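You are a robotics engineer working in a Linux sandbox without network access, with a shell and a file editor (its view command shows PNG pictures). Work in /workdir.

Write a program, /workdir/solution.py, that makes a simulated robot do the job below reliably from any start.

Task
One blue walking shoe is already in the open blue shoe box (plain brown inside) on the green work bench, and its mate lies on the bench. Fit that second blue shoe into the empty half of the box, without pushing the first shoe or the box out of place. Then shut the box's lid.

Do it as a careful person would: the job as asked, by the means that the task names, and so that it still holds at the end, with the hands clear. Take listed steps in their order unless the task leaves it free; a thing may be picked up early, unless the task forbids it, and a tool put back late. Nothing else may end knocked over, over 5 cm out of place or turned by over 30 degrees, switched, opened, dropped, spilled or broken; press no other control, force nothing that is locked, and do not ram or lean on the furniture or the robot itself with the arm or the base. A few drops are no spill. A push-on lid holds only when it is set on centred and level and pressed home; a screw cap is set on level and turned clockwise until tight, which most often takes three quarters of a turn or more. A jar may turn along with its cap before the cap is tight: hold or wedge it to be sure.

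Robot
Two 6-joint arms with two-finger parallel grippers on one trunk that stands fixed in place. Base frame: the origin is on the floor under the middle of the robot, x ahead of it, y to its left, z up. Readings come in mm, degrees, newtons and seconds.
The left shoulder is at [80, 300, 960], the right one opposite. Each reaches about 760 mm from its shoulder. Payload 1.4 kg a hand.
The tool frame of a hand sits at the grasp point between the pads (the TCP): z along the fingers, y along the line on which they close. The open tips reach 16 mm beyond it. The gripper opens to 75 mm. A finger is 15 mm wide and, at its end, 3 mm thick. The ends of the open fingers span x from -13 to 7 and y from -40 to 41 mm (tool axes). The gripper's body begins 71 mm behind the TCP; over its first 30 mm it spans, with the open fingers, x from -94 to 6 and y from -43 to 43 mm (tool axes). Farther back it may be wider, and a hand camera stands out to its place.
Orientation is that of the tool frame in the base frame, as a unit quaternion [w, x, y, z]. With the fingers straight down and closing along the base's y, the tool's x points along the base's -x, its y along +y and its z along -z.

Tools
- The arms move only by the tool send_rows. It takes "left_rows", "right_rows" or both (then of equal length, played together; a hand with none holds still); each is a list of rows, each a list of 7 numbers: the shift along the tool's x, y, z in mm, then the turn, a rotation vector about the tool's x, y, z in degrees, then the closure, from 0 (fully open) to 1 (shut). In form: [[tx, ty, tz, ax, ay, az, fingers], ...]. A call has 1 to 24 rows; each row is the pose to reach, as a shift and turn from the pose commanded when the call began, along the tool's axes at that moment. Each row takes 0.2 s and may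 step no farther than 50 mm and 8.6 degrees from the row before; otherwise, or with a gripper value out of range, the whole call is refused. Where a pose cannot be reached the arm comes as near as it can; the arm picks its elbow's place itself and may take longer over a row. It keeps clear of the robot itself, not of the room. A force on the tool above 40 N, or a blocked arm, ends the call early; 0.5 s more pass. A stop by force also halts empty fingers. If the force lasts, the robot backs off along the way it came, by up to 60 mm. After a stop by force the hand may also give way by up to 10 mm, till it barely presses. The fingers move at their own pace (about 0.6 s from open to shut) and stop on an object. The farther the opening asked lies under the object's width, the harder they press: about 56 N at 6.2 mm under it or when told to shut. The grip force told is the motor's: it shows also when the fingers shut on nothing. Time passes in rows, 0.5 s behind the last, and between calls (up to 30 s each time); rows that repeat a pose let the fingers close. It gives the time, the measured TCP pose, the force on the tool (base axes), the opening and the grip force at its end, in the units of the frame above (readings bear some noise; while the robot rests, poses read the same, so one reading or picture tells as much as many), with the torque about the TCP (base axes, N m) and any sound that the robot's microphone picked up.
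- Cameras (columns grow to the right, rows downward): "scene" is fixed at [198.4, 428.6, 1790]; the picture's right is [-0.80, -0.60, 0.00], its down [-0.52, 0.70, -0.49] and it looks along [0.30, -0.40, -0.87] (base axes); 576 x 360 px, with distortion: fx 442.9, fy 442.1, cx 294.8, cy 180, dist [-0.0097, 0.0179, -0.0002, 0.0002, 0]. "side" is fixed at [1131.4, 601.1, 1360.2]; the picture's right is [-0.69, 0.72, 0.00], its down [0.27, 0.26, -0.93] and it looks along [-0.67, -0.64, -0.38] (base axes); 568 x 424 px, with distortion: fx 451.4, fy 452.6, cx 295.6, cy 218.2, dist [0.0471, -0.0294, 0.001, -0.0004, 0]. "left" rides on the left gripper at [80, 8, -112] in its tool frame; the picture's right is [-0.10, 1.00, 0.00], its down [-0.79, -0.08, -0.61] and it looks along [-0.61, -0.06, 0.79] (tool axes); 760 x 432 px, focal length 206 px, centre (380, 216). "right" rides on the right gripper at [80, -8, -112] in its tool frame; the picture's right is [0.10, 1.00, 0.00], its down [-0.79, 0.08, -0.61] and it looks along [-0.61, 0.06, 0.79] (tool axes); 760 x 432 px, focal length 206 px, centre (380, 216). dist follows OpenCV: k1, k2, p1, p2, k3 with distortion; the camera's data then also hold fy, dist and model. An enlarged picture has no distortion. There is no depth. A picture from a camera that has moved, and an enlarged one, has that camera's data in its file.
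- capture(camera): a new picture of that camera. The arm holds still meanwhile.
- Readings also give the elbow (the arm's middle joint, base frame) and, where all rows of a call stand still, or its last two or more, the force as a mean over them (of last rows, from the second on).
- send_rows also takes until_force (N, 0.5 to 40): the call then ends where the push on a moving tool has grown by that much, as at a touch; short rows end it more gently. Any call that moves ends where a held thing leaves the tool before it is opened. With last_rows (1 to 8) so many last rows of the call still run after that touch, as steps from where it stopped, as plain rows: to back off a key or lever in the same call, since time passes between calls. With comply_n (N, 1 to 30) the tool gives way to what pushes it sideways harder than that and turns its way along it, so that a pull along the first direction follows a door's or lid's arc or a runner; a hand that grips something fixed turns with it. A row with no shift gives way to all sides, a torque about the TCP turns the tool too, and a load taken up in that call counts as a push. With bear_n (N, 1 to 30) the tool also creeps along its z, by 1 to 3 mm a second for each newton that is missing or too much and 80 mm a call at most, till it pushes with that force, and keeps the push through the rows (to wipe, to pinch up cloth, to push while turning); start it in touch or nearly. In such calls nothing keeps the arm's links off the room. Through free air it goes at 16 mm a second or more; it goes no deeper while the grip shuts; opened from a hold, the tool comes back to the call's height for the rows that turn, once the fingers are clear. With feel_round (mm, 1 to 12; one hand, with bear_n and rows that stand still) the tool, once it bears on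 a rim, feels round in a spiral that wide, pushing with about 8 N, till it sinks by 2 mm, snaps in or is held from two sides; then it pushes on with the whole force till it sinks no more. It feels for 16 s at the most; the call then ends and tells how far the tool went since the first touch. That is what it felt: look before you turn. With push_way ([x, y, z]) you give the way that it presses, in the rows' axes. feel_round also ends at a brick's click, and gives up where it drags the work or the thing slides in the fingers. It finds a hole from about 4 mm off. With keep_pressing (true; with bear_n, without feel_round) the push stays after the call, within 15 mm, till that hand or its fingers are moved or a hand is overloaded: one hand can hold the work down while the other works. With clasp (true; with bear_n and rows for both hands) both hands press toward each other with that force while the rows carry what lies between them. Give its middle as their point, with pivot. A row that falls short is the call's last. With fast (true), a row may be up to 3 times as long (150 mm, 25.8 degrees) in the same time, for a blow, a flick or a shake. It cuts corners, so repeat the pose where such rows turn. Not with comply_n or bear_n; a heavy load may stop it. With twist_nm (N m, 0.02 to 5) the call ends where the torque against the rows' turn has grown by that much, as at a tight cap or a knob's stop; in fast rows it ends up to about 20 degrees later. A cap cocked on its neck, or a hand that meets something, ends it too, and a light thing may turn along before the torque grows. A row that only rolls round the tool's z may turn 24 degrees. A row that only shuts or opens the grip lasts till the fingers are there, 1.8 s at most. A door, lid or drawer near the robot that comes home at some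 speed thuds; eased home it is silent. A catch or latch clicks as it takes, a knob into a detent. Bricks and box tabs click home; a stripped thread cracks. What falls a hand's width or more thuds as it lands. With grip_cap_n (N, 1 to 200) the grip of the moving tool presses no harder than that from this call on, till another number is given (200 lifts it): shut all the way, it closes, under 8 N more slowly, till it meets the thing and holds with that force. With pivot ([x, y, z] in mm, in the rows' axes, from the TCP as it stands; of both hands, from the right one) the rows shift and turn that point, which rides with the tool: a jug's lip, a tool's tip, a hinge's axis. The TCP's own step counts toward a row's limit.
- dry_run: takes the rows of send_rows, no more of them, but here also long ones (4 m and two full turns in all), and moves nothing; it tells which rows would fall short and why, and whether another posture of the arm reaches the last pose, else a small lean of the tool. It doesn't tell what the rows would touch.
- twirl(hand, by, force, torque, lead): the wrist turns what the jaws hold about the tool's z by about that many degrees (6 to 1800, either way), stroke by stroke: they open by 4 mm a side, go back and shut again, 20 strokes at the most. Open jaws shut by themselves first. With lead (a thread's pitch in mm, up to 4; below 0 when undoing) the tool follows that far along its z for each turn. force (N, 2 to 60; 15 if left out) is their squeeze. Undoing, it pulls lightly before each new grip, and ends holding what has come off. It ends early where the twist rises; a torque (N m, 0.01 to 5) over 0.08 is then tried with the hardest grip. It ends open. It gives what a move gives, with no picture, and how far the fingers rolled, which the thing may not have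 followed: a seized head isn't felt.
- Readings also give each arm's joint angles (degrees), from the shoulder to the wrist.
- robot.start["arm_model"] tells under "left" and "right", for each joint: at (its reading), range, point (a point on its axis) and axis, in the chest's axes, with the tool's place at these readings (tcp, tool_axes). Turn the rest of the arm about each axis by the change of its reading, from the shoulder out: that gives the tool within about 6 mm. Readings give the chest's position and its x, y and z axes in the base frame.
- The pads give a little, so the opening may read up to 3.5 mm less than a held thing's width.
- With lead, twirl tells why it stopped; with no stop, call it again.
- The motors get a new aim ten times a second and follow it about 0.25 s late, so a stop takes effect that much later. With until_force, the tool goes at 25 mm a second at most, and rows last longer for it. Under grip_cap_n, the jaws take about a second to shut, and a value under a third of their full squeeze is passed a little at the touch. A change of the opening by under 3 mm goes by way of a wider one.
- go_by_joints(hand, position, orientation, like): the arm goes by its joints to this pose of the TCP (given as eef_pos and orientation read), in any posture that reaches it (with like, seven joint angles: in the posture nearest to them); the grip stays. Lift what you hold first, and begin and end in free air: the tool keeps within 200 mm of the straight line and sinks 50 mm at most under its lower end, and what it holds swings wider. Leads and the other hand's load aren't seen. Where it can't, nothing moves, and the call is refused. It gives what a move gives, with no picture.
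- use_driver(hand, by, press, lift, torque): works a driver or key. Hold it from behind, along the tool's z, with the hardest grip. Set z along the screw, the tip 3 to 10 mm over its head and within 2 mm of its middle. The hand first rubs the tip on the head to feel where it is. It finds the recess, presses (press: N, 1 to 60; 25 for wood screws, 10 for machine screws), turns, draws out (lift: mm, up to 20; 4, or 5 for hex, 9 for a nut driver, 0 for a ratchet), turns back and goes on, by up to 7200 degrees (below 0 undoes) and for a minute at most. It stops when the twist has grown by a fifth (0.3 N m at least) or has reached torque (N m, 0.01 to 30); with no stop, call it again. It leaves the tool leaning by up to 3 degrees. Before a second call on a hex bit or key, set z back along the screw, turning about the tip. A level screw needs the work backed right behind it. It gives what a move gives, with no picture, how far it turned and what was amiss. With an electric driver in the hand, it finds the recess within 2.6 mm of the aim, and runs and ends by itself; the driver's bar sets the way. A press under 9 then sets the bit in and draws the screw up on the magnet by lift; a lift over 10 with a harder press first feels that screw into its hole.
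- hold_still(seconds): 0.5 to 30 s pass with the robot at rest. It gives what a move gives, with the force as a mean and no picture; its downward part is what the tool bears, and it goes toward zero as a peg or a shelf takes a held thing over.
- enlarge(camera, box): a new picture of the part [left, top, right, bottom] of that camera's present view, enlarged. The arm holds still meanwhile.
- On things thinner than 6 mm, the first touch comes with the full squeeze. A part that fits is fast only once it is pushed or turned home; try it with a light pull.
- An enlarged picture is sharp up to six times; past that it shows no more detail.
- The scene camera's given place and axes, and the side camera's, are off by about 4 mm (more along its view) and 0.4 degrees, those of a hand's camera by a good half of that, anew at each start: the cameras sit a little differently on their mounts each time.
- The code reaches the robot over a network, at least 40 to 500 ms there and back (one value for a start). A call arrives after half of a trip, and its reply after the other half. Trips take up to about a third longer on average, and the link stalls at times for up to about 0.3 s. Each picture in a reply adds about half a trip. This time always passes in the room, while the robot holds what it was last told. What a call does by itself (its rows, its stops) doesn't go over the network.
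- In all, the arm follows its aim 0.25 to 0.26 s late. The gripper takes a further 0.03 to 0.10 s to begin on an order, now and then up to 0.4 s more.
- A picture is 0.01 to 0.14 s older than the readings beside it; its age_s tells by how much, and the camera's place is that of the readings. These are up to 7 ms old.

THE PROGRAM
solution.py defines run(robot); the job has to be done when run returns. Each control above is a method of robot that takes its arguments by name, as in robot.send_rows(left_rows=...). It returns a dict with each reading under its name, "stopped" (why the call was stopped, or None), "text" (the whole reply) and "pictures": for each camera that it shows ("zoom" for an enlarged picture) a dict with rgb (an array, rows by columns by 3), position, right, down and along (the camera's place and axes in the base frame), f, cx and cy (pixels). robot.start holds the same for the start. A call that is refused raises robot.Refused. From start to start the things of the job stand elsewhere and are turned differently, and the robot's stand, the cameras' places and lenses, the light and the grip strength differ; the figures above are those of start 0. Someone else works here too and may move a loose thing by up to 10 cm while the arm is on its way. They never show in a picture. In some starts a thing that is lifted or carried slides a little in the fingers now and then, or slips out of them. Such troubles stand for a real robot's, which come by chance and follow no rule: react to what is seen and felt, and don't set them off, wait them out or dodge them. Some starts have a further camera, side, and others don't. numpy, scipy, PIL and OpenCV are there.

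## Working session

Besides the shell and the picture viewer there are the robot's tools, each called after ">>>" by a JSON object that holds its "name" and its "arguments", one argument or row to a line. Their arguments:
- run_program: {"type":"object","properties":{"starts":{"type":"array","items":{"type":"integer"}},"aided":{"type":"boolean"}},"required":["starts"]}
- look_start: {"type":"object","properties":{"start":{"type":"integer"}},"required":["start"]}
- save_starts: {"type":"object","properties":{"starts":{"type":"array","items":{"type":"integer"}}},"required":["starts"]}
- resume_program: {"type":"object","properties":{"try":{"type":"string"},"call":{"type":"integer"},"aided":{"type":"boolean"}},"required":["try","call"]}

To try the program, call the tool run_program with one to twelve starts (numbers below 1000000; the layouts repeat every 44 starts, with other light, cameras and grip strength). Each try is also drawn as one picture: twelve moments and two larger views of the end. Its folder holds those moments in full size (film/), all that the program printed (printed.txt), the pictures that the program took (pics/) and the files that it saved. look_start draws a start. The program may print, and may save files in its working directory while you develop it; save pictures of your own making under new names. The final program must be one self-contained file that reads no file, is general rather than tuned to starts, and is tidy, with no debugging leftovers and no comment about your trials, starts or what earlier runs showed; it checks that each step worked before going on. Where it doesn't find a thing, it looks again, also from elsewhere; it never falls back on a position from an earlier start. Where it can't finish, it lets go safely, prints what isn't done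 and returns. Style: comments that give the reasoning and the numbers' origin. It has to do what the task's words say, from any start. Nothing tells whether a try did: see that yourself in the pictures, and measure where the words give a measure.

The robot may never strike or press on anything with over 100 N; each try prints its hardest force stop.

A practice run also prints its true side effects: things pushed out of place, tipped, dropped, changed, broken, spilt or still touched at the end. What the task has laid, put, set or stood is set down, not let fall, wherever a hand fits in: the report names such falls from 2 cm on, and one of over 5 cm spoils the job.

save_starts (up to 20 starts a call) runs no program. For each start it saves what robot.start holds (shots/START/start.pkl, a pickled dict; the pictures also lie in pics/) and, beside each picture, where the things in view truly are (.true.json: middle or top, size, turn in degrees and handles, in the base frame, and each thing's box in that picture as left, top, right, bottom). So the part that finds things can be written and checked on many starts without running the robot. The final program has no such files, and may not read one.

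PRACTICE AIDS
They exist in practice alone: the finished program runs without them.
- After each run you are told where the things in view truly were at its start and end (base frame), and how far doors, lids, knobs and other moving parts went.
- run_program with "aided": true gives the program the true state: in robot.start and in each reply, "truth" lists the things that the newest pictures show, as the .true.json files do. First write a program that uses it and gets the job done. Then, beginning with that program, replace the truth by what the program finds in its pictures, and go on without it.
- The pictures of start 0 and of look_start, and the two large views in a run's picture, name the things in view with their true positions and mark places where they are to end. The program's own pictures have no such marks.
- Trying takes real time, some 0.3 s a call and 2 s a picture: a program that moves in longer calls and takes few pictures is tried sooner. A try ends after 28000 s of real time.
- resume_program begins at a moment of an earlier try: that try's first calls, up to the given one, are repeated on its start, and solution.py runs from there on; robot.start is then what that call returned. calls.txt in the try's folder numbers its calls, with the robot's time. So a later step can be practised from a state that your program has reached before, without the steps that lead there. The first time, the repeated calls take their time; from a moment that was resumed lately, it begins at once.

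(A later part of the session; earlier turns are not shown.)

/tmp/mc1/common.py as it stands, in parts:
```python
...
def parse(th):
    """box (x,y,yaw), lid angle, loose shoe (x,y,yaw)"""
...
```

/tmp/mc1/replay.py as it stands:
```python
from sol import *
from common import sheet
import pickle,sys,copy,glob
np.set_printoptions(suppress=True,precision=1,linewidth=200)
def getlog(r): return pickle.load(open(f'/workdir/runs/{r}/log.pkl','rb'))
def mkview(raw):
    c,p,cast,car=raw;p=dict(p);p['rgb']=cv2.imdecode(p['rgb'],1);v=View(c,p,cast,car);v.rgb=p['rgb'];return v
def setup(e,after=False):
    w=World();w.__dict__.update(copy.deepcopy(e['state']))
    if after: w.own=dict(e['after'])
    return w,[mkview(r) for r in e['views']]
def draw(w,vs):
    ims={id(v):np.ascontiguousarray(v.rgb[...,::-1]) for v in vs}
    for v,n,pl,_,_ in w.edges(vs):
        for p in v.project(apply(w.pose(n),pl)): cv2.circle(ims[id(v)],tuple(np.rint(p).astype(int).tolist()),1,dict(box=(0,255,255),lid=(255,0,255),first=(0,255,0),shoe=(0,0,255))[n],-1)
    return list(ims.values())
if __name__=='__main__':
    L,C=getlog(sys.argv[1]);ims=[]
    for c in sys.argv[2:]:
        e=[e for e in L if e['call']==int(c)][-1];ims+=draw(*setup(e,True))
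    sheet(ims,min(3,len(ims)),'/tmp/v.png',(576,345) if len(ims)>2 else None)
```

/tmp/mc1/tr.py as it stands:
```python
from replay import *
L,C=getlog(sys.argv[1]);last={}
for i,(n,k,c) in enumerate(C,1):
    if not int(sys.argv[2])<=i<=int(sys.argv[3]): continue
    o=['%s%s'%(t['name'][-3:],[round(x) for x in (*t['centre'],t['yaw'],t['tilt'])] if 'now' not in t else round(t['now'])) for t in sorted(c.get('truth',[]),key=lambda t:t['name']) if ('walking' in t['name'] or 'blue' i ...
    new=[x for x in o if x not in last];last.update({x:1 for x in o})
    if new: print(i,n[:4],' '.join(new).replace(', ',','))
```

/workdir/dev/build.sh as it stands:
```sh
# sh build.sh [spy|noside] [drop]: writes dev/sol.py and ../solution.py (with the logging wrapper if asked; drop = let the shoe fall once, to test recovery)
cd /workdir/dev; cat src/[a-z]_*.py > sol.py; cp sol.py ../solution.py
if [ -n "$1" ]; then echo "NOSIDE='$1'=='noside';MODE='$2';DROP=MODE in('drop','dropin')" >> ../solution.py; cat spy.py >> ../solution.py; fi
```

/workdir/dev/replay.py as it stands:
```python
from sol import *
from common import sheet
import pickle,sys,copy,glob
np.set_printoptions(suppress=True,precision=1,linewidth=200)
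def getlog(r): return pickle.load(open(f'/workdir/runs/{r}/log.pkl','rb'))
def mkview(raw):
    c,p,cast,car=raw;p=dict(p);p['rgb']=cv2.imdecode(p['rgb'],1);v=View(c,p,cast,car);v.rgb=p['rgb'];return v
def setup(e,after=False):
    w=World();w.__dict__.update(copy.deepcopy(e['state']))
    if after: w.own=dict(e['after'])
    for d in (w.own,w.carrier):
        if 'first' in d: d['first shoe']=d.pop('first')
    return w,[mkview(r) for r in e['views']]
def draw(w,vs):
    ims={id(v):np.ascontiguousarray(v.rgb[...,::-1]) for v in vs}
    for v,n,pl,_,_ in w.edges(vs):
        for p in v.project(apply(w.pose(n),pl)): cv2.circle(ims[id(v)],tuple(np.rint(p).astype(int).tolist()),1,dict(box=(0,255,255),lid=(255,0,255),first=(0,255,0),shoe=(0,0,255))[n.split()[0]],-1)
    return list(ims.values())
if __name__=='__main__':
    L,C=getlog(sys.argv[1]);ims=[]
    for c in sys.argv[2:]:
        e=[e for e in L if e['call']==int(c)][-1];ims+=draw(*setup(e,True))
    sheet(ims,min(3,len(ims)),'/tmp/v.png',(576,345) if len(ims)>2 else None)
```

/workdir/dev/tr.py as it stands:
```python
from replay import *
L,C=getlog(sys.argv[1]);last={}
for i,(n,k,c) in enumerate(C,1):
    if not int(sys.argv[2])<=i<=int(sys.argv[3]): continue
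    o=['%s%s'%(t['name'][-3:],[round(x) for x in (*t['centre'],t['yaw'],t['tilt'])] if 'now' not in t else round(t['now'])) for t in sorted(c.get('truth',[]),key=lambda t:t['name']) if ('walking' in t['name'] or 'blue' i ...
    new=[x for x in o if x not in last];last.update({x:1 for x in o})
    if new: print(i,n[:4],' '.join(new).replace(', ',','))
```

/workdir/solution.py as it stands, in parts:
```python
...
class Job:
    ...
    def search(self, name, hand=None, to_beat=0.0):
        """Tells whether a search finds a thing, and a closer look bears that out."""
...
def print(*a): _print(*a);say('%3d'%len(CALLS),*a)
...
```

>>> {"name": "run_program", "arguments": {
  "starts": [177,179,180,189,191,193,196,198,199,202,203,205],
  "aided": true
}}

```text
start 177: the program ran to its end; ended at 189 s after 123 calls; force stops 0; side effects: none; picture: runs/021_start177/film.png
truly, at the start (base frame, mm): walking shoe middle [498.0, -432.0, 819.0], turned 164.0 degrees; blue shoe box top [568.0, -85.0, 783.0], turned 21.0 degrees; blue shoe box lid middle [492.0, 113.0, 948.0], turned to 150.0 degrees (shut 0.0, open 150.0); middle bench drawer middle [456.0, 170.0, 662.0], slid to 0.0 (shut 0.0, open 330.0); olive duster middle [656.0, 284.0, 793.0], its own corners [[718.0, 346.0, 781.0], [599.0, 325.0, 782.0], [599.0, 255.0, 782.0], [720.0, 249.0, 782.0]], 36% lying open; school shoe middle [671.0, 425.0, 815.0], turned 4.0 degrees; sole brush middle [600.0, -598.0, 797.0], turned -70.0 degrees; tie of the olive duster middle [755.0, 280.0, 782.0]; school shoe middle [669.0, 535.0, 815.0], turned 4.0 degrees; walking shoe middle [552.0, -35.0, 823.0], turned 21.0 degrees; right bench drawer middle [456.0, -337.0, 662.0], slid to 0.0 (shut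 0.0, open 330.0); blue shoe box middle [568.0, -85.0, 833.0], turned 21.0 degrees; dark shoe brush middle [830.0, 280.0, 799.0], turned -84.0 degrees; left bench drawer middle [456.0, 677.0, 662.0], slid to 0.0 (shut 0.0, open 330.0)
truly, at the end (base frame, mm): blue shoe box lid middle [570.0, -91.0, 887.0], turned to -0.0 degrees (shut 0.0, open 150.0)
truly, parts that move: blue shoe box lid turns from 0 (shut) to 150 (open) degrees: 150 at the start, -0 to 150 on the way, -0 at the end; middle bench drawer slides from 0 (shut) to 330 (open) mm: 0 at the start, 0 to 0 on the way, 0 at the end; right bench drawer slides from 0 (shut) to 330 (open) mm: 0 at the start, 0 to 0 on the way, 0 at the end; left bench drawer slides from 0 (shut) to 330 (open) mm: 0 at the start, 0 to 0 on the way, 0 at the end; right small cupboard door turns from 0 (shut) to 112 (open) degrees: 0 at the start, 0 to 0 on the way, 0 at the end; left small cupboard door turns from 0 (shut) to 112 (open) degrees: 0 at the start, 0 to 0 on the way, 0 at the end
Looking again: the shoe is no longer where it was.
Done: both shoes are in the box, and its lid is shut.

start 179: the program ran to its end; ended at 327 s after 171 calls; force stops 0; side effects: none; picture: runs/021_start179/film.png
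truly, at the start (base frame, mm): walking shoe middle [482.0, -175.0, 819.0], turned -30.0 degrees; blue shoe box top [614.0, 127.0, 783.0], turned 72.0 degrees; blue shoe box lid middle [411.0, 192.0, 948.0], turned to 150.0 degrees (shut 0.0, open 150.0); sole brush middle [600.0, -361.0, 797.0], turned -70.0 degrees; olive duster middle [656.0, 534.0, 793.0], its own corners [[718.0, 596.0, 781.0], [599.0, 575.0, 782.0], [599.0, 505.0, 782.0], [720.0, 499.0, 782.0]], 36% lying open; walking shoe middle [564.0, 146.0, 823.0], turned 72.0 degrees; blue shoe box middle [614.0, 127.0, 833.0], turned 72.0 degrees; steel water bowl middle [780.0, -305.0, 813.0], turned -90.0 degrees; school shoe middle [671.0, 675.0, 815.0], turned 4.0 degrees
truly, at the end (base frame, mm): walking shoe middle [667.0, 96.0, 823.0], turned 68.0 degrees; blue shoe box lid middle [620.0, 125.0, 887.0], turned to -0.0 degrees (shut 0.0, open 150.0)
truly, parts that move: blue shoe box lid turns from 0 (shut) to 150 (open) degrees: 150 at the start, -0 to 150 on the way, -0 at the end; right small cupboard door turns from 0 (shut) to 112 (open) degrees: 0 at the start, 0 to 0 on the way, 0 at the end; left small cupboard door turns from 0 (shut) to 112 (open) degrees: 0 at the start, 0 to 0 on the way, 0 at the end; right bench drawer slides from 0 (shut) to 330 (open) mm: 0 at the start, 0 to 0 on the way, 0 at the end; middle bench drawer slides from 0 (shut) to 330 (open) mm: 0 at the start, 0 to 0 on the way, 0 at the end
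Looking again: the shoe is no longer where it was.
Looking again: the shoe has slid to the fingers' ends.
Done: both shoes are in the box, and its lid is shut.

start 180: the program ran to its end; ended at 321 s after 187 calls; force stops 0; side effects: none; picture: runs/021_start180/film.png
truly, at the start (base frame, mm): walking shoe middle [346.0, -435.0, 819.0], turned 101.0 degrees; blue shoe box lid middle [465.0, -334.0, 948.0], turned to 150.0 degrees (shut 0.0, open 150.0); sole brush middle [504.0, -580.0, 797.0], turned -70.0 degrees; walking shoe middle [422.0, -180.0, 823.0], turned -166.0 degrees; olive duster middle [656.0, 234.0, 793.0], its own corners [[718.0, 296.0, 781.0], [599.0, 275.0, 782.0], [599.0, 205.0, 782.0], [720.0, 199.0, 782.0]], 36% lying open; blue shoe box middle [412.0, -128.0, 833.0], turned -166.0 degrees; right bench drawer middle [456.0, -387.0, 662.0], slid to 0.0 (shut 0.0, open 330.0); middle bench drawer middle [456.0, 120.0, 662.0], slid to 0.0 (shut 0.0, open 330.0); school shoe middle [671.0, 375.0, 815.0], turned 4.0 degrees
truly, at the end (base frame, mm): blue shoe box lid middle [410.0, -121.0, 887.0], turned to -0.0 degrees (shut 0.0, open 150.0); sole brush middle [504.0, -580.0, 797.0], turned -70.0 degrees
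truly, parts that move: blue shoe box lid turns from 0 (shut) to 150 (open) degrees: 150 at the start, -0 to 150 on the way, -0 at the end; right bench drawer slides from 0 (shut) to 330 (open) mm: 0 at the start, 0 to 0 on the way, 0 at the end; middle bench drawer slides from 0 (shut) to 330 (open) mm: 0 at the start, 0 to 0 on the way, 0 at the end; left small cupboard door turns from 0 (shut) to 112 (open) degrees: 0 at the start, 0 to 0 on the way, 0 at the end; right small cupboard door turns from 0 (shut) to 112 (open) degrees: 0 at the start, 0 to 0 on the way, 0 at the end
Looking again: the shoe is no longer where it was.
Done: both shoes are in the box, and its lid is shut.

start 189: the program ran to its end; ended at 216 s after 109 calls; force stops 0; side effects: none; picture: runs/021_start189/film.png
truly, at the start (base frame, mm): walking shoe middle [479.0, -208.0, 819.0], turned 180.0 degrees; blue shoe box top [506.0, 39.0, 783.0], turned -86.0 degrees; blue shoe box lid middle [718.0, 55.0, 948.0], turned to 150.0 degrees (shut 0.0, open 150.0); right bench drawer middle [506.0, -337.0, 662.0], slid to 0.0 (shut 0.0, open 330.0); middle bench drawer middle [506.0, 170.0, 662.0], slid to 0.0 (shut 0.0, open 330.0); blue shoe box middle [506.0, 39.0, 833.0], turned -86.0 degrees; sole brush middle [650.0, -479.0, 797.0], turned -70.0 degrees; olive duster middle [706.0, 284.0, 793.0], its own corners [[768.0, 346.0, 781.0], [649.0, 325.0, 782.0], [649.0, 255.0, 782.0], [770.0, 249.0, 782.0]], 36% lying open; walking shoe middle [559.0, 40.0, 823.0], turned -86.0 degrees; school shoe middle [721.0, 425.0, 815.0], turned 4.0 degrees; school shoe middle [719.0, 535.0, 815.0], turned 4.0 degrees; tie of the olive duster middle [805.0, 280.0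, 782.0]; left bench drawer middle [506.0, 677.0, 662.0], slid to 0.0 (shut 0.0, open 330.0)
truly, at the end (base frame, mm): blue shoe box lid middle [499.0, 38.0, 887.0], turned to -0.0 degrees (shut 0.0, open 150.0)
truly, parts that move: blue shoe box lid turns from 0 (shut) to 150 (open) degrees: 150 at the start, -0 to 150 on the way, -0 at the end; right bench drawer slides from 0 (shut) to 330 (open) mm: 0 at the start, 0 to 0 on the way, 0 at the end; middle bench drawer slides from 0 (shut) to 330 (open) mm: 0 at the start, 0 to 0 on the way, 0 at the end; left bench drawer slides from 0 (shut) to 330 (open) mm: 0 at the start, 0 to 0 on the way, 0 at the end; right small cupboard door turns from 0 (shut) to 112 (open) degrees: 0 at the start, 0 to 0 on the way, 0 at the end; left small cupboard door turns from 0 (shut) to 112 (open) degrees: 0 at the start, 0 to 0 on the way, 0 at the end; surface cleaner bottle trigger turns from 0 (shut) to 20 (open) degrees: -0 at the start, -0 to -0 on the way, -0 at the end
Done: both shoes are in the box, and its lid is shut.

start 191: the program ran to its end; ended at 327 s after 176 calls; force stops 0; side effects: none; picture: runs/021_start191/film.png
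truly, at the start (base frame, mm): walking shoe middle [510.0, -330.0, 819.0], turned -167.0 degrees; blue shoe box top [525.0, -56.0, 783.0], turned -7.0 degrees; blue shoe box lid middle [553.0, 155.0, 948.0], turned to 150.0 degrees (shut 0.0, open 150.0); olive duster middle [656.0, 234.0, 793.0], its own corners [[718.0, 296.0, 781.0], [599.0, 275.0, 782.0], [599.0, 205.0, 782.0], [720.0, 199.0, 782.0]], 36% lying open; middle bench drawer middle [456.0, 120.0, 662.0], slid to 0.0 (shut 0.0, open 330.0); school shoe middle [671.0, 375.0, 815.0], turned 4.0 degrees; right bench drawer middle [456.0, -387.0, 662.0], slid to 0.0 (shut 0.0, open 330.0); sole brush middle [600.0, -475.0, 797.0], turned -70.0 degrees; school shoe middle [669.0, 485.0, 815.0], turned 4.0 degrees; walking shoe middle [535.0, -4.0, 823.0], turned -7.0 degrees; blue shoe box middle [525.0, -56.0, 833.0], turned -7.0 degrees; dark shoe brush middle [830.0, 230.0, 799.0], turned -84.0 degrees
truly, at the end (base frame, mm): walking shoe middle [520.0, -106.0, 823.0], turned 173.0 degrees; blue shoe box lid middle [524.0, -63.0, 887.0], turned to -0.0 degrees (shut 0.0, open 150.0)
truly, parts that move: blue shoe box lid turns from 0 (shut) to 150 (open) degrees: 150 at the start, -0 to 150 on the way, -0 at the end; middle bench drawer slides from 0 (shut) to 330 (open) mm: 0 at the start, 0 to 0 on the way, 0 at the end; right bench drawer slides from 0 (shut) to 330 (open) mm: 0 at the start, 0 to 0 on the way, 0 at the end; right small cupboard door turns from 0 (shut) to 112 (open) degrees: 0 at the start, 0 to 0 on the way, 0 at the end; left small cupboard door turns from 0 (shut) to 112 (open) degrees: 0 at the start, 0 to 0 on the way, 0 at the end; left bench drawer slides from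 0 (shut) to 330 (open) mm: 0 at the start, 0 to 0 on the way, 0 at the end
Looking again: the shoe is no longer where it was.
Looking again: the right arm did not get there (stopped in row 1 (right hand): the held thing left the tool; the commanded pose is now the measured one).
Done: both shoes are in the box, and its lid is shut.

start 193: the program ran to its end; ended at 488 s after 235 calls; force stops 0; side effects: none; picture: runs/021_start193/film.png
truly, at the start (base frame, mm): walking shoe middle [450.0, -194.0, 819.0], turned 177.0 degrees; blue shoe box lid middle [581.0, -150.0, 948.0], turned to 150.0 degrees (shut 0.0, open 150.0); sole brush middle [600.0, -403.0, 797.0], turned -70.0 degrees; olive duster middle [656.0, 284.0, 793.0], its own corners [[718.0, 346.0, 781.0], [599.0, 325.0, 782.0], [599.0, 255.0, 782.0], [720.0, 249.0, 782.0]], 36% lying open; school shoe middle [671.0, 425.0, 815.0], turned 4.0 degrees; blue shoe box middle [600.0, 62.0, 833.0], turned 175.0 degrees; walking shoe middle [592.0, 10.0, 823.0], turned 175.0 degrees; school shoe middle [669.0, 535.0, 815.0], turned 4.0 degrees; right small cupboard door middle [824.0, -269.0, 1002.0], turned to 0.0 degrees (shut 0.0, open 112.0)
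truly, at the end (base frame, mm): walking shoe middle [606.0, 109.0, 823.0], turned -5.0 degrees; blue shoe box lid middle [601.0, 69.0, 887.0], turned to -0.0 degrees (shut 0.0, open 150.0)
truly, parts that move: blue shoe box lid turns from 0 (shut) to 150 (open) degrees: 150 at the start, -0 to 150 on the way, -0 at the end; right small cupboard door turns from 0 (shut) to 112 (open) degrees: 0 at the start, 0 to 0 on the way, 0 at the end; left small cupboard door turns from 0 (shut) to 112 (open) degrees: 0 at the start, 0 to 0 on the way, 0 at the end; middle bench drawer slides from 0 (shut) to 330 (open) mm: 0 at the start, 0 to 0 on the way, 0 at the end; right bench drawer slides from 0 (shut) to 330 (open) mm: 0 at the start, 0 to 0 on the way, 0 at the end
Looking again: the shoe is no longer where it was.
Done: both shoes are in the box, and its lid is shut.

start 196: the program ran to its end; ended at 231 s after 136 calls; force stops 0; side effects: none; picture: runs/021_start196/film.png
truly, at the start (base frame, mm): walking shoe middle [471.0, -328.0, 819.0], turned -84.0 degrees; blue shoe box lid middle [542.0, -200.0, 948.0], turned to 150.0 degrees (shut 0.0, open 150.0); right bench drawer middle [506.0, -337.0, 662.0], slid to 0.0 (shut 0.0, open 330.0); middle bench drawer middle [506.0, 170.0, 662.0], slid to 0.0 (shut 0.0, open 330.0); sole brush middle [650.0, -465.0, 797.0], turned -70.0 degrees; blue shoe box middle [509.0, 10.0, 833.0], turned -171.0 degrees; olive duster middle [706.0, 284.0, 793.0], its own corners [[768.0, 346.0, 781.0], [649.0, 325.0, 782.0], [649.0, 255.0, 782.0], [770.0, 249.0, 782.0]], 36% lying open; school shoe middle [721.0, 425.0, 815.0], turned 4.0 degrees; walking shoe middle [514.0, -43.0, 823.0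], turned -171.0 degrees; school shoe middle [719.0, 535.0, 815.0], turned 4.0 degrees; tie of the olive duster middle [805.0, 280.0, 782.0]
truly, at the end (base frame, mm): blue shoe box lid middle [508.0, 17.0, 887.0], turned to -0.0 degrees (shut 0.0, open 150.0)
truly, parts that move: blue shoe box lid turns from 0 (shut) to 150 (open) degrees: 150 at the start, -0 to 150 on the way, -0 at the end; right bench drawer slides from 0 (shut) to 330 (open) mm: 0 at the start, 0 to 0 on the way, 0 at the end; middle bench drawer slides from 0 (shut) to 330 (open) mm: 0 at the start, 0 to 0 on the way, 0 at the end; right small cupboard door turns from 0 (shut) to 112 (open) degrees: 0 at the start, 0 to 0 on the way, 0 at the end; left small cupboard door turns from 0 (shut) to 112 (open) degrees: 0 at the start, 0 to 0 on the way, 0 at the end
Done: both shoes are in the box, and its lid is shut.

start 198: the program ran to its end; ended at 180 s after 108 calls; force stops 0; side effects: none; picture: runs/021_start198/film.png
truly, at the start (base frame, mm): walking shoe middle [461.0, -394.0, 819.0], turned 99.0 degrees; blue shoe box top [604.0, -46.0, 783.0], turned 46.0 degrees; blue shoe box lid middle [452.0, 102.0, 948.0], turned to 150.0 degrees (shut 0.0, open 150.0); middle bench drawer middle [506.0, 220.0, 662.0], slid to 0.0 (shut 0.0, open 330.0); olive duster middle [706.0, 334.0, 793.0], its own corners [[768.0, 396.0, 781.0], [649.0, 375.0, 782.0], [649.0, 305.0, 782.0], [770.0, 299.0, 782.0]], 36% lying open; walking shoe middle [568.0, -7.0, 823.0], turned 46.0 degrees; sole brush middle [650.0, -570.0, 797.0], turned -70.0 degrees; school shoe middle [721.0, 475.0, 815.0], turned 4.0 degrees; blue shoe box middle [604.0, -46.0, 833.0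], turned 46.0 degrees; tie of the olive duster middle [805.0, 330.0, 782.0]; right bench drawer middle [506.0, -287.0, 662.0], slid to 0.0 (shut 0.0, open 330.0); school shoe middle [719.0, 585.0, 815.0], turned 4.0 degrees
truly, at the end (base frame, mm): blue shoe box lid middle [609.0, -51.0, 887.0], turned to -0.0 degrees (shut 0.0, open 150.0)
truly, parts that move: blue shoe box lid turns from 0 (shut) to 150 (open) degrees: 150 at the start, -0 to 150 on the way, -0 at the end; middle bench drawer slides from 0 (shut) to 330 (open) mm: 0 at the start, 0 to 0 on the way, 0 at the end; right bench drawer slides from 0 (shut) to 330 (open) mm: 0 at the start, 0 to 0 on the way, 0 at the end; right small cupboard door turns from 0 (shut) to 112 (open) degrees: 0 at the start, 0 to 0 on the way, 0 at the end; left small cupboard door turns from 0 (shut) to 112 (open) degrees: 0 at the start, 0 to 0 on the way, 0 at the end; left bench drawer slides from 0 (shut) to 330 (open) mm: 0 at the start, 0 to 0 on the way, 0 at the end
Done: both shoes are in the box, and its lid is shut.

start 199: the program ran to its end; ended at 197 s after 127 calls; force stops 0; side effects: none; picture: runs/021_start199/film.png
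truly, at the start (base frame, mm): walking shoe middle [478.0, -349.0, 819.0], turned 142.0 degrees; blue shoe box top [514.0, 7.0, 783.0], turned -171.0 degrees; blue shoe box lid middle [549.0, -203.0, 948.0], turned to 150.0 degrees (shut 0.0, open 150.0); right bench drawer middle [556.0, -387.0, 662.0], slid to 0.0 (shut 0.0, open 330.0); sole brush middle [615.0, -580.0, 797.0], turned -70.0 degrees; blue shoe box middle [514.0, 7.0, 833.0], turned -171.0 degrees; middle bench drawer middle [556.0, 120.0, 662.0], slid to 0.0 (shut 0.0, open 330.0); walking shoe middle [520.0, -45.0, 823.0], turned -171.0 degrees; olive duster middle [756.0, 234.0, 793.0], its own corners [[818.0, 296.0, 781.0], [699.0, 275.0, 782.0], [699.0, 205.0, 782.0], [820.0, 199.0, 782.0]], 36% lying open; school shoe middle [771.0, 375.0, 815.0], turned 4.0 degrees; left bench drawer middle [556.0, 627.0, 662.0], slid to 0.0 (shut 0.0, open 330.0); school shoe middle [769.0, 485.0, 815.0], turned 4.0 degrees
truly, at the end (base frame, mm): blue shoe box lid middle [513.0, 14.0, 887.0], turned to -0.0 degrees (shut 0.0, open 150.0)
truly, parts that move: blue shoe box lid turns from 0 (shut) to 150 (open) degrees: 150 at the start, -0 to 150 on the way, -0 at the end; right bench drawer slides from 0 (shut) to 330 (open) mm: 0 at the start, 0 to 0 on the way, 0 at the end; middle bench drawer slides from 0 (shut) to 330 (open) mm: 0 at the start, 0 to 0 on the way, 0 at the end; left bench drawer slides from 0 (shut) to 330 (open) mm: 0 at the start, 0 to 0 on the way, 0 at the end; right small cupboard door turns from 0 (shut) to 112 (open) degrees: 0 at the start, 0 to 0 on the way, 0 at the end; left small cupboard door turns from 0 (shut) to 112 (open) degrees: 0 at the start, 0 to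 0 on the way, 0 at the end
Looking again: the shoe is no longer where it was.
Done: both shoes are in the box, and its lid is shut.

start 202: the program ran to its end; ended at 198 s after 130 calls; force stops 0; side effects: none; picture: runs/021_start202/film.png
truly, at the start (base frame, mm): walking shoe middle [486.0, -366.0, 819.0], turned -14.0 degrees; blue shoe box top [454.0, -122.0, 783.0], turned -90.0 degrees; blue shoe box lid middle [666.0, -122.0, 948.0], turned to 150.0 degrees (shut 0.0, open 150.0); middle bench drawer middle [506.0, 120.0, 662.0], slid to 0.0 (shut 0.0, open 330.0); sole brush middle [549.0, -580.0, 797.0], turned -70.0 degrees; olive duster middle [706.0, 234.0, 793.0], its own corners [[768.0, 296.0, 781.0], [649.0, 275.0, 782.0], [649.0, 205.0, 782.0], [770.0, 199.0, 782.0]], 36% lying open; school shoe middle [721.0, 375.0, 815.0], turned 4.0 degrees; school shoe middle [719.0, 485.0, 815.0], turned 4.0 degrees; right bench drawer middle [506.0, -387.0, 662.0], slid to 0.0 (shut 0.0, open 330.0); left bench drawer middle [506.0, 627.0, 662.0], slid to 0.0 (shut 0.0, open 330.0); tie of the olive duster middle [805.0, 230.0, 782.0]; blue shoe box middle [454.0, -122.0, 833.0], turned -90.0 degrees
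truly, at the end (base frame, mm): blue shoe box lid middle [447.0, -122.0, 887.0], turned to -0.0 degrees (shut 0.0, open 150.0); sole brush middle [549.0, -580.0, 797.0], turned -70.0 degrees
truly, parts that move: blue shoe box lid turns from 0 (shut) to 150 (open) degrees: 150 at the start, -0 to 150 on the way, -0 at the end; middle bench drawer slides from 0 (shut) to 330 (open) mm: 0 at the start, 0 to 0 on the way, 0 at the end; right bench drawer slides from 0 (shut) to 330 (open) mm: 0 at the start, 0 to 0 on the way, 0 at the end; left bench drawer slides from 0 (shut) to 330 (open) mm: 0 at the start, 0 to 0 on the way, 0 at the end; right small cupboard door turns from 0 (shut) to 112 (open) degrees: 0 at the start, 0 to 0 on the way, 0 at the end; left small cupboard door turns from 0 (shut) to 112 (open) degrees: 0 at the start, 0 to 0 on the way, 0 at the end
Looking again: the shoe is no longer where it was.
Done: both shoes are in the box, and its lid is shut.

start 203: the program ran to its end; ended at 203 s after 107 calls; force stops 0; side effects: none; picture: runs/021_start203/film.png
truly, at the start (base frame, mm): walking shoe middle [426.0, -399.0, 819.0], turned 58.0 degrees; blue shoe box top [606.0, 35.0, 783.0], turned 174.0 degrees; blue shoe box lid middle [582.0, -176.0, 948.0], turned to 150.0 degrees (shut 0.0, open 150.0); right bench drawer middle [506.0, -337.0, 662.0], slid to 0.0 (shut 0.0, open 330.0); middle bench drawer middle [506.0, 170.0, 662.0], slid to 0.0 (shut 0.0, open 330.0); sole brush middle [588.0, -530.0, 797.0], turned -70.0 degrees; olive duster middle [706.0, 284.0, 793.0], its own corners [[768.0, 346.0, 781.0], [649.0, 325.0, 782.0], [649.0, 255.0, 782.0], [770.0, 249.0, 782.0]], 36% lying open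; blue shoe box middle [606.0, 35.0, 833.0], turned 174.0 degrees; walking shoe middle [597.0, -17.0, 823.0], turned 174.0 degrees; school shoe middle [721.0, 425.0, 815.0], turned 4.0 degrees; school shoe middle [719.0, 535.0, 815.0], turned 4.0 degrees; tie of the olive duster middle [805.0, 280.0, 782.0]
truly, at the end (base frame, mm): blue shoe box lid middle [607.0, 42.0, 887.0], turned to -0.0 degrees (shut 0.0, open 150.0); sole brush middle [588.0, -530.0, 797.0], turned -70.0 degrees
truly, parts that move: blue shoe box lid turns from 0 (shut) to 150 (open) degrees: 150 at the start, -0 to 150 on the way, -0 at the end; right bench drawer slides from 0 (shut) to 330 (open) mm: 0 at the start, 0 to 0 on the way, 0 at the end; middle bench drawer slides from 0 (shut) to 330 (open) mm: 0 at the start, 0 to 0 on the way, 0 at the end; right small cupboard door turns from 0 (shut) to 112 (open) degrees: 0 at the start, 0 to 0 on the way, 0 at the end; left small cupboard door turns from 0 (shut) to 112 (open) degrees: 0 at the start, 0 to 0 on the way, 0 at the end
Done: both shoes are in the box, and its lid is shut.

start 205: the program ran to its end; ended at 198 s after 111 calls; force stops 0; side effects: none; picture: runs/021_start205/film.png
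truly, at the start (base frame, mm): walking shoe middle [517.0, -330.0, 819.0], turned -162.0 degrees; blue shoe box top [530.0, 59.0, 783.0], turned -123.0 degrees; blue shoe box lid middle [707.0, -58.0, 948.0], turned to 150.0 degrees (shut 0.0, open 150.0); middle bench drawer middle [506.0, 220.0, 662.0], slid to 0.0 (shut 0.0, open 330.0); blue shoe box middle [530.0, 59.0, 833.0], turned -123.0 degrees; olive duster middle [706.0, 334.0, 793.0], its own corners [[768.0, 396.0, 781.0], [649.0, 375.0, 782.0], [649.0, 305.0, 782.0], [770.0, 299.0, 782.0]], 36% lying open; walking shoe middle [572.0, 27.0, 823.0], turned -123.0 degrees; sole brush middle [650.0, -526.0, 797.0], turned -70.0 degrees; school shoe middle [721.0, 475.0, 815.0], turned 4.0 degrees; right bench drawer middle [506.0, -287.0, 662.0], slid to 0.0 (shut 0.0, open 330.0); tie of the olive duster middle [805.0, 330.0, 782.0]; school shoe middle [719.0, 585.0, 815.0], turned 4.0 degrees
truly, at the end (base frame, mm): walking shoe middle [497.0, 89.0, 823.0], turned -123.0 degrees; blue shoe box lid middle [524.0, 63.0, 887.0], turned to -0.0 degrees (shut 0.0, open 150.0)
truly, parts that move: blue shoe box lid turns from 0 (shut) to 150 (open) degrees: 150 at the start, -0 to 150 on the way, -0 at the end; middle bench drawer slides from 0 (shut) to 330 (open) mm: 0 at the start, 0 to 0 on the way, 0 at the end; right bench drawer slides from 0 (shut) to 330 (open) mm: 0 at the start, 0 to 0 on the way, 0 at the end; right small cupboard door turns from 0 (shut) to 112 (open) degrees: 0 at the start, 0 to 0 on the way, 0 at the end; left small cupboard door turns from 0 (shut) to 112 (open) degrees: 0 at the start, 0 to 0 on the way, 0 at the end
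Done: both shoes are in the box, and its lid is shut.
```

```bash
cd /workdir/runs; for d in 021_*; do echo "== $d $(grep -v " look \|thud\|Done" $d/dbg.txt | sed 's/(array.*//; s/None.*//; s/Looking again//' | cut -c1-60 | tr '\n' ';')"; (cd ../dev; python tr.py $d 1 900 | grep -o "^[0-9]* .... box[^ ]*" | tr '\n' ' '); echo; done
```

```text
== 021_start177 route 0.5 right [-1,180,43,-62,7.0] ; 31 : the shoe is no longer where it was.;route 0.5 right [-1,180,43,-62,7.0] ;cpu 88 calls 123;
1 capt box[568,-85,833,21,0] 
== 021_start179 route 4.2 right [-1,0,45,-66,7.0] ;route 4.2 right [-1,0,45,-66,7.0] ; 31 : the shoe is no longer where it was.;route 4.1 right [-1,0,45,-66,7.0] ;route 4.1 right [-1,0,45,-66,7.0] ; 65 : the shoe has slid to the fingers' ends.;route 4.8 right [1,0,45,-66,7.0] ;route 4.8 right [1,0,45,-66,7.0] ;cpu 91 calls 171;
1 capt box[614,127,833,72,0] 
== 021_start180 route 4.3 right [1,180,15,-38,-25] ;route 0.3 right [1,180,15,-38,7.0] ;route 0.3 right [1,180,15,-38,7.0] ; 79 : the shoe is no longer where it was.;route 0.3 right [1,180,15,-38,7.0] ;cpu 157 calls 187;
1 capt box[412,-128,833,-166,0] 
== 021_start189 route 0.5 right [1,180,43,-62,7.0] ;cpu 60 calls 109;
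1 capt box[506,39,833,-86,0] 93 send box[505,39,833,-85,0] 
== 021_start191 route 0.5 right [-1,180,43,-50,7.0] ; 42 : the shoe is no longer where it was.;route 0.5 right [-1,180,43,-50,7.0] ; 73 : the right arm did not get there (stopped in row 1 (rig;route 2.5 right [-1,180,35,-60,7.0] ;cpu 180 calls 176;
1 capt box[525,-56,833,-7,0] 
== 021_start193 route 6.9 right [1,180,0,-38,-25] ;route 2.2 left [1,180,43,-50,22] ;route 2.0 right [1,180,15,-58,7.0] ; 76 : the shoe is no longer where it was.;route 2.4 right [-1,180,0,-38,22] ;route 0.3 left [-1,0,35,-72,7.0] ;cpu 231 calls 235;
1 capt box[600,62,833,175,0] 
== 021_start196 route inf ;route 1.0 right [1,180,43,-62,7.0] ;route 0.7 right [1,180,43,-62,7.0] ;cpu 83 calls 136;
1 capt box[509,10,833,-171,0] 
== 021_start198 route 1.7 right [-1,180,43,-50,7.0] ;cpu 66 calls 108;
1 capt box[604,-46,833,46,0] 
== 021_start199 route 1.8 right [1,180,35,-60,7.0] ; 31 : the shoe is no longer where it was.;route 0.9 right [1,180,43,-50,7.0] ;cpu 84 calls 127;
1 capt box[514,7,833,-171,0] 
== 021_start202 route 0.8 right [-1,0,35,-72,7.0] ; 31 : the shoe is no longer where it was.;route 0.8 right [-1,0,25,-52,7.0] ;cpu 82 calls 130;
1 capt box[454,-122,833,-90,0] 
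== 021_start203 route 1.2 right [-1,0,45,-66,7.0] ;cpu 74 calls 107;
1 capt box[606,35,833,174,0] 
== 021_start205 route 0.5 right [1,180,43,-50,7.0] ;cpu 66 calls 111;
1 capt box[530,59,833,-123,0] 67 send box[530,59,833,-124,0] 
```

```bash
cd /workdir/dev; sh build.sh; python - <<'EOF'
import ast,re,collections
s=open('/workdir/solution.py').read()
print(len(s.split('\n')),'lines; long:',[i for i,l in enumerate(s.split('\n'),1) if len(l)>120 or l!=l.rstrip()])
t=ast.parse(s);use=collections.Counter()
for n in ast.walk(t):
    if isinstance(n,ast.Name) and isinstance(n.ctx,ast.Load): use[n.id]+=1
    if isinstance(n,ast.Attribute) and isinstance(n.ctx,ast.Load): use[n.attr]+=1
d=set()
for n in ast.walk(t):
    if isinstance(n,(ast.FunctionDef,ast.ClassDef)): d.add(n.name)
    if isinstance(n,ast.Name) and isinstance(n.ctx,ast.Store): d.add(n.id)
    if isinstance(n,ast.Attribute) and isinstance(n.ctx,ast.Store): d.add(n.attr)
    if isinstance(n,ast.alias): d.add(n.asname or n.name)
print('unused',[x for x in d if not use[x]])
print([l for l in s.split('\n') if re.search(r'truth|open\(|pickle|trial|start \d|debug|print\(',l)])
EOF
sed -n '/^PINCH_GAP/,/^def above/p' ../solution.py; tail -15 ../solution.py
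```

```text
1723 lines; long: []
unused ['run', '_', '__init__']
['                print(f"Looking again: {trouble}.")', '        print("Done: both shoes are in the box, and its lid is shut.")', '        print(f"Not done: {\' and \'.join(job.to_do)}.  The reason: {trouble}.")']
PINCH_GAP = 42.0        # open so far, the inner finger goes down the middle of the 46 mm opening
RELEASE_GAP = 24.0      # frees the wall by 8 mm a side, and keeps the outer finger off the box
PINCH_HEIGHT = 46.0     # 20 mm under the collar's edge, so that the shoe may slide and still be held
WALL_OUT = 29.0         # there the wall stands so far from the shoe's middle
ABOVE_PINCH = 60.0      # from here the fingertips clear the collar by 12 mm
WALL_LEAN = 7.0         # the collar's wall leans in by this much where the pads meet it


def wall_pinch(wall, facing, slope, x, lean):
    """The tool, in the shoe's frame, with the collar's left (1) or right (-1) wall between its pads.

    The hand's camera is toward the heel (facing 0) or the toe (180), and the hand slopes that way.
    It leans over the opening by `lean`; leaning far, it moves out to keep off the other wall.
    """
    on_wall = shift([x, WALL_OUT * wall - 1, PINCH_HEIGHT]) @ about(X, lean * wall)
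    return on_wall @ shift(np.clip(lean - 16, 0, 8) * wall * Y) @ about(Z, facing) @ about(Y, 180 - slope)


# The x of the pinch, by facing and slope.  A finger is a wedge of 47 degrees, and between its edges there
# is just this much play in the 95 mm from the collar's heel to its tongue; with a slope under 0, none.
PINCH_PLACES = {0: {0: [-78], 15: [-72, -58], 25: [-72, -52], 35: [-72, -52], 45: [-66, -48], 52: [-54]},
                180: {0: [-38], 15: [-58, -38], 25: [-58, -38], 35: [-60, -43], 43: [-62, -50], 50: [-63]}}
HOLD_KINDS = np.array([(wall, facing, slope, x) for wall in (1, -1) for facing, by_slope in PINCH_PLACES.items()
                       for slope, places in by_slope.items() for x in places])
# The shoe rocks into line as the pads close, so each hold can be taken with several leans.  A hand that
# leans more than the wall reaches farther; one that leans outward can take a shoe that lies on its side.
LEANS, LEAN_DRAWBACKS = (WALL_LEAN, 22, 35, -25), np.array([0, 0.6, 4, 4])
PINCHES = np.array([[wall_pinch(*kind, lean) for lean in LEANS] for kind in HOLD_KINDS])
HOLDS = inverse(PINCHES[:, 0])      # the shoe in the tool's frame


def above(shoe, pinch):
            self.search("shoe")
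        for step in (self.box_the_shoe, self.shut_the_lid):
            self.persist(step)
            self.to_do.pop(0)


def run(robot):
    job = Job(robot)
    try:
        job.work()
        print("Done: both shoes are in the box, and its lid is shut.")
    except job.troubles as trouble:
        print(f"Not done: {' and '.join(job.to_do)}.  The reason: {trouble}.")
        with contextlib.suppress(*job.troubles):
            job.park()
```

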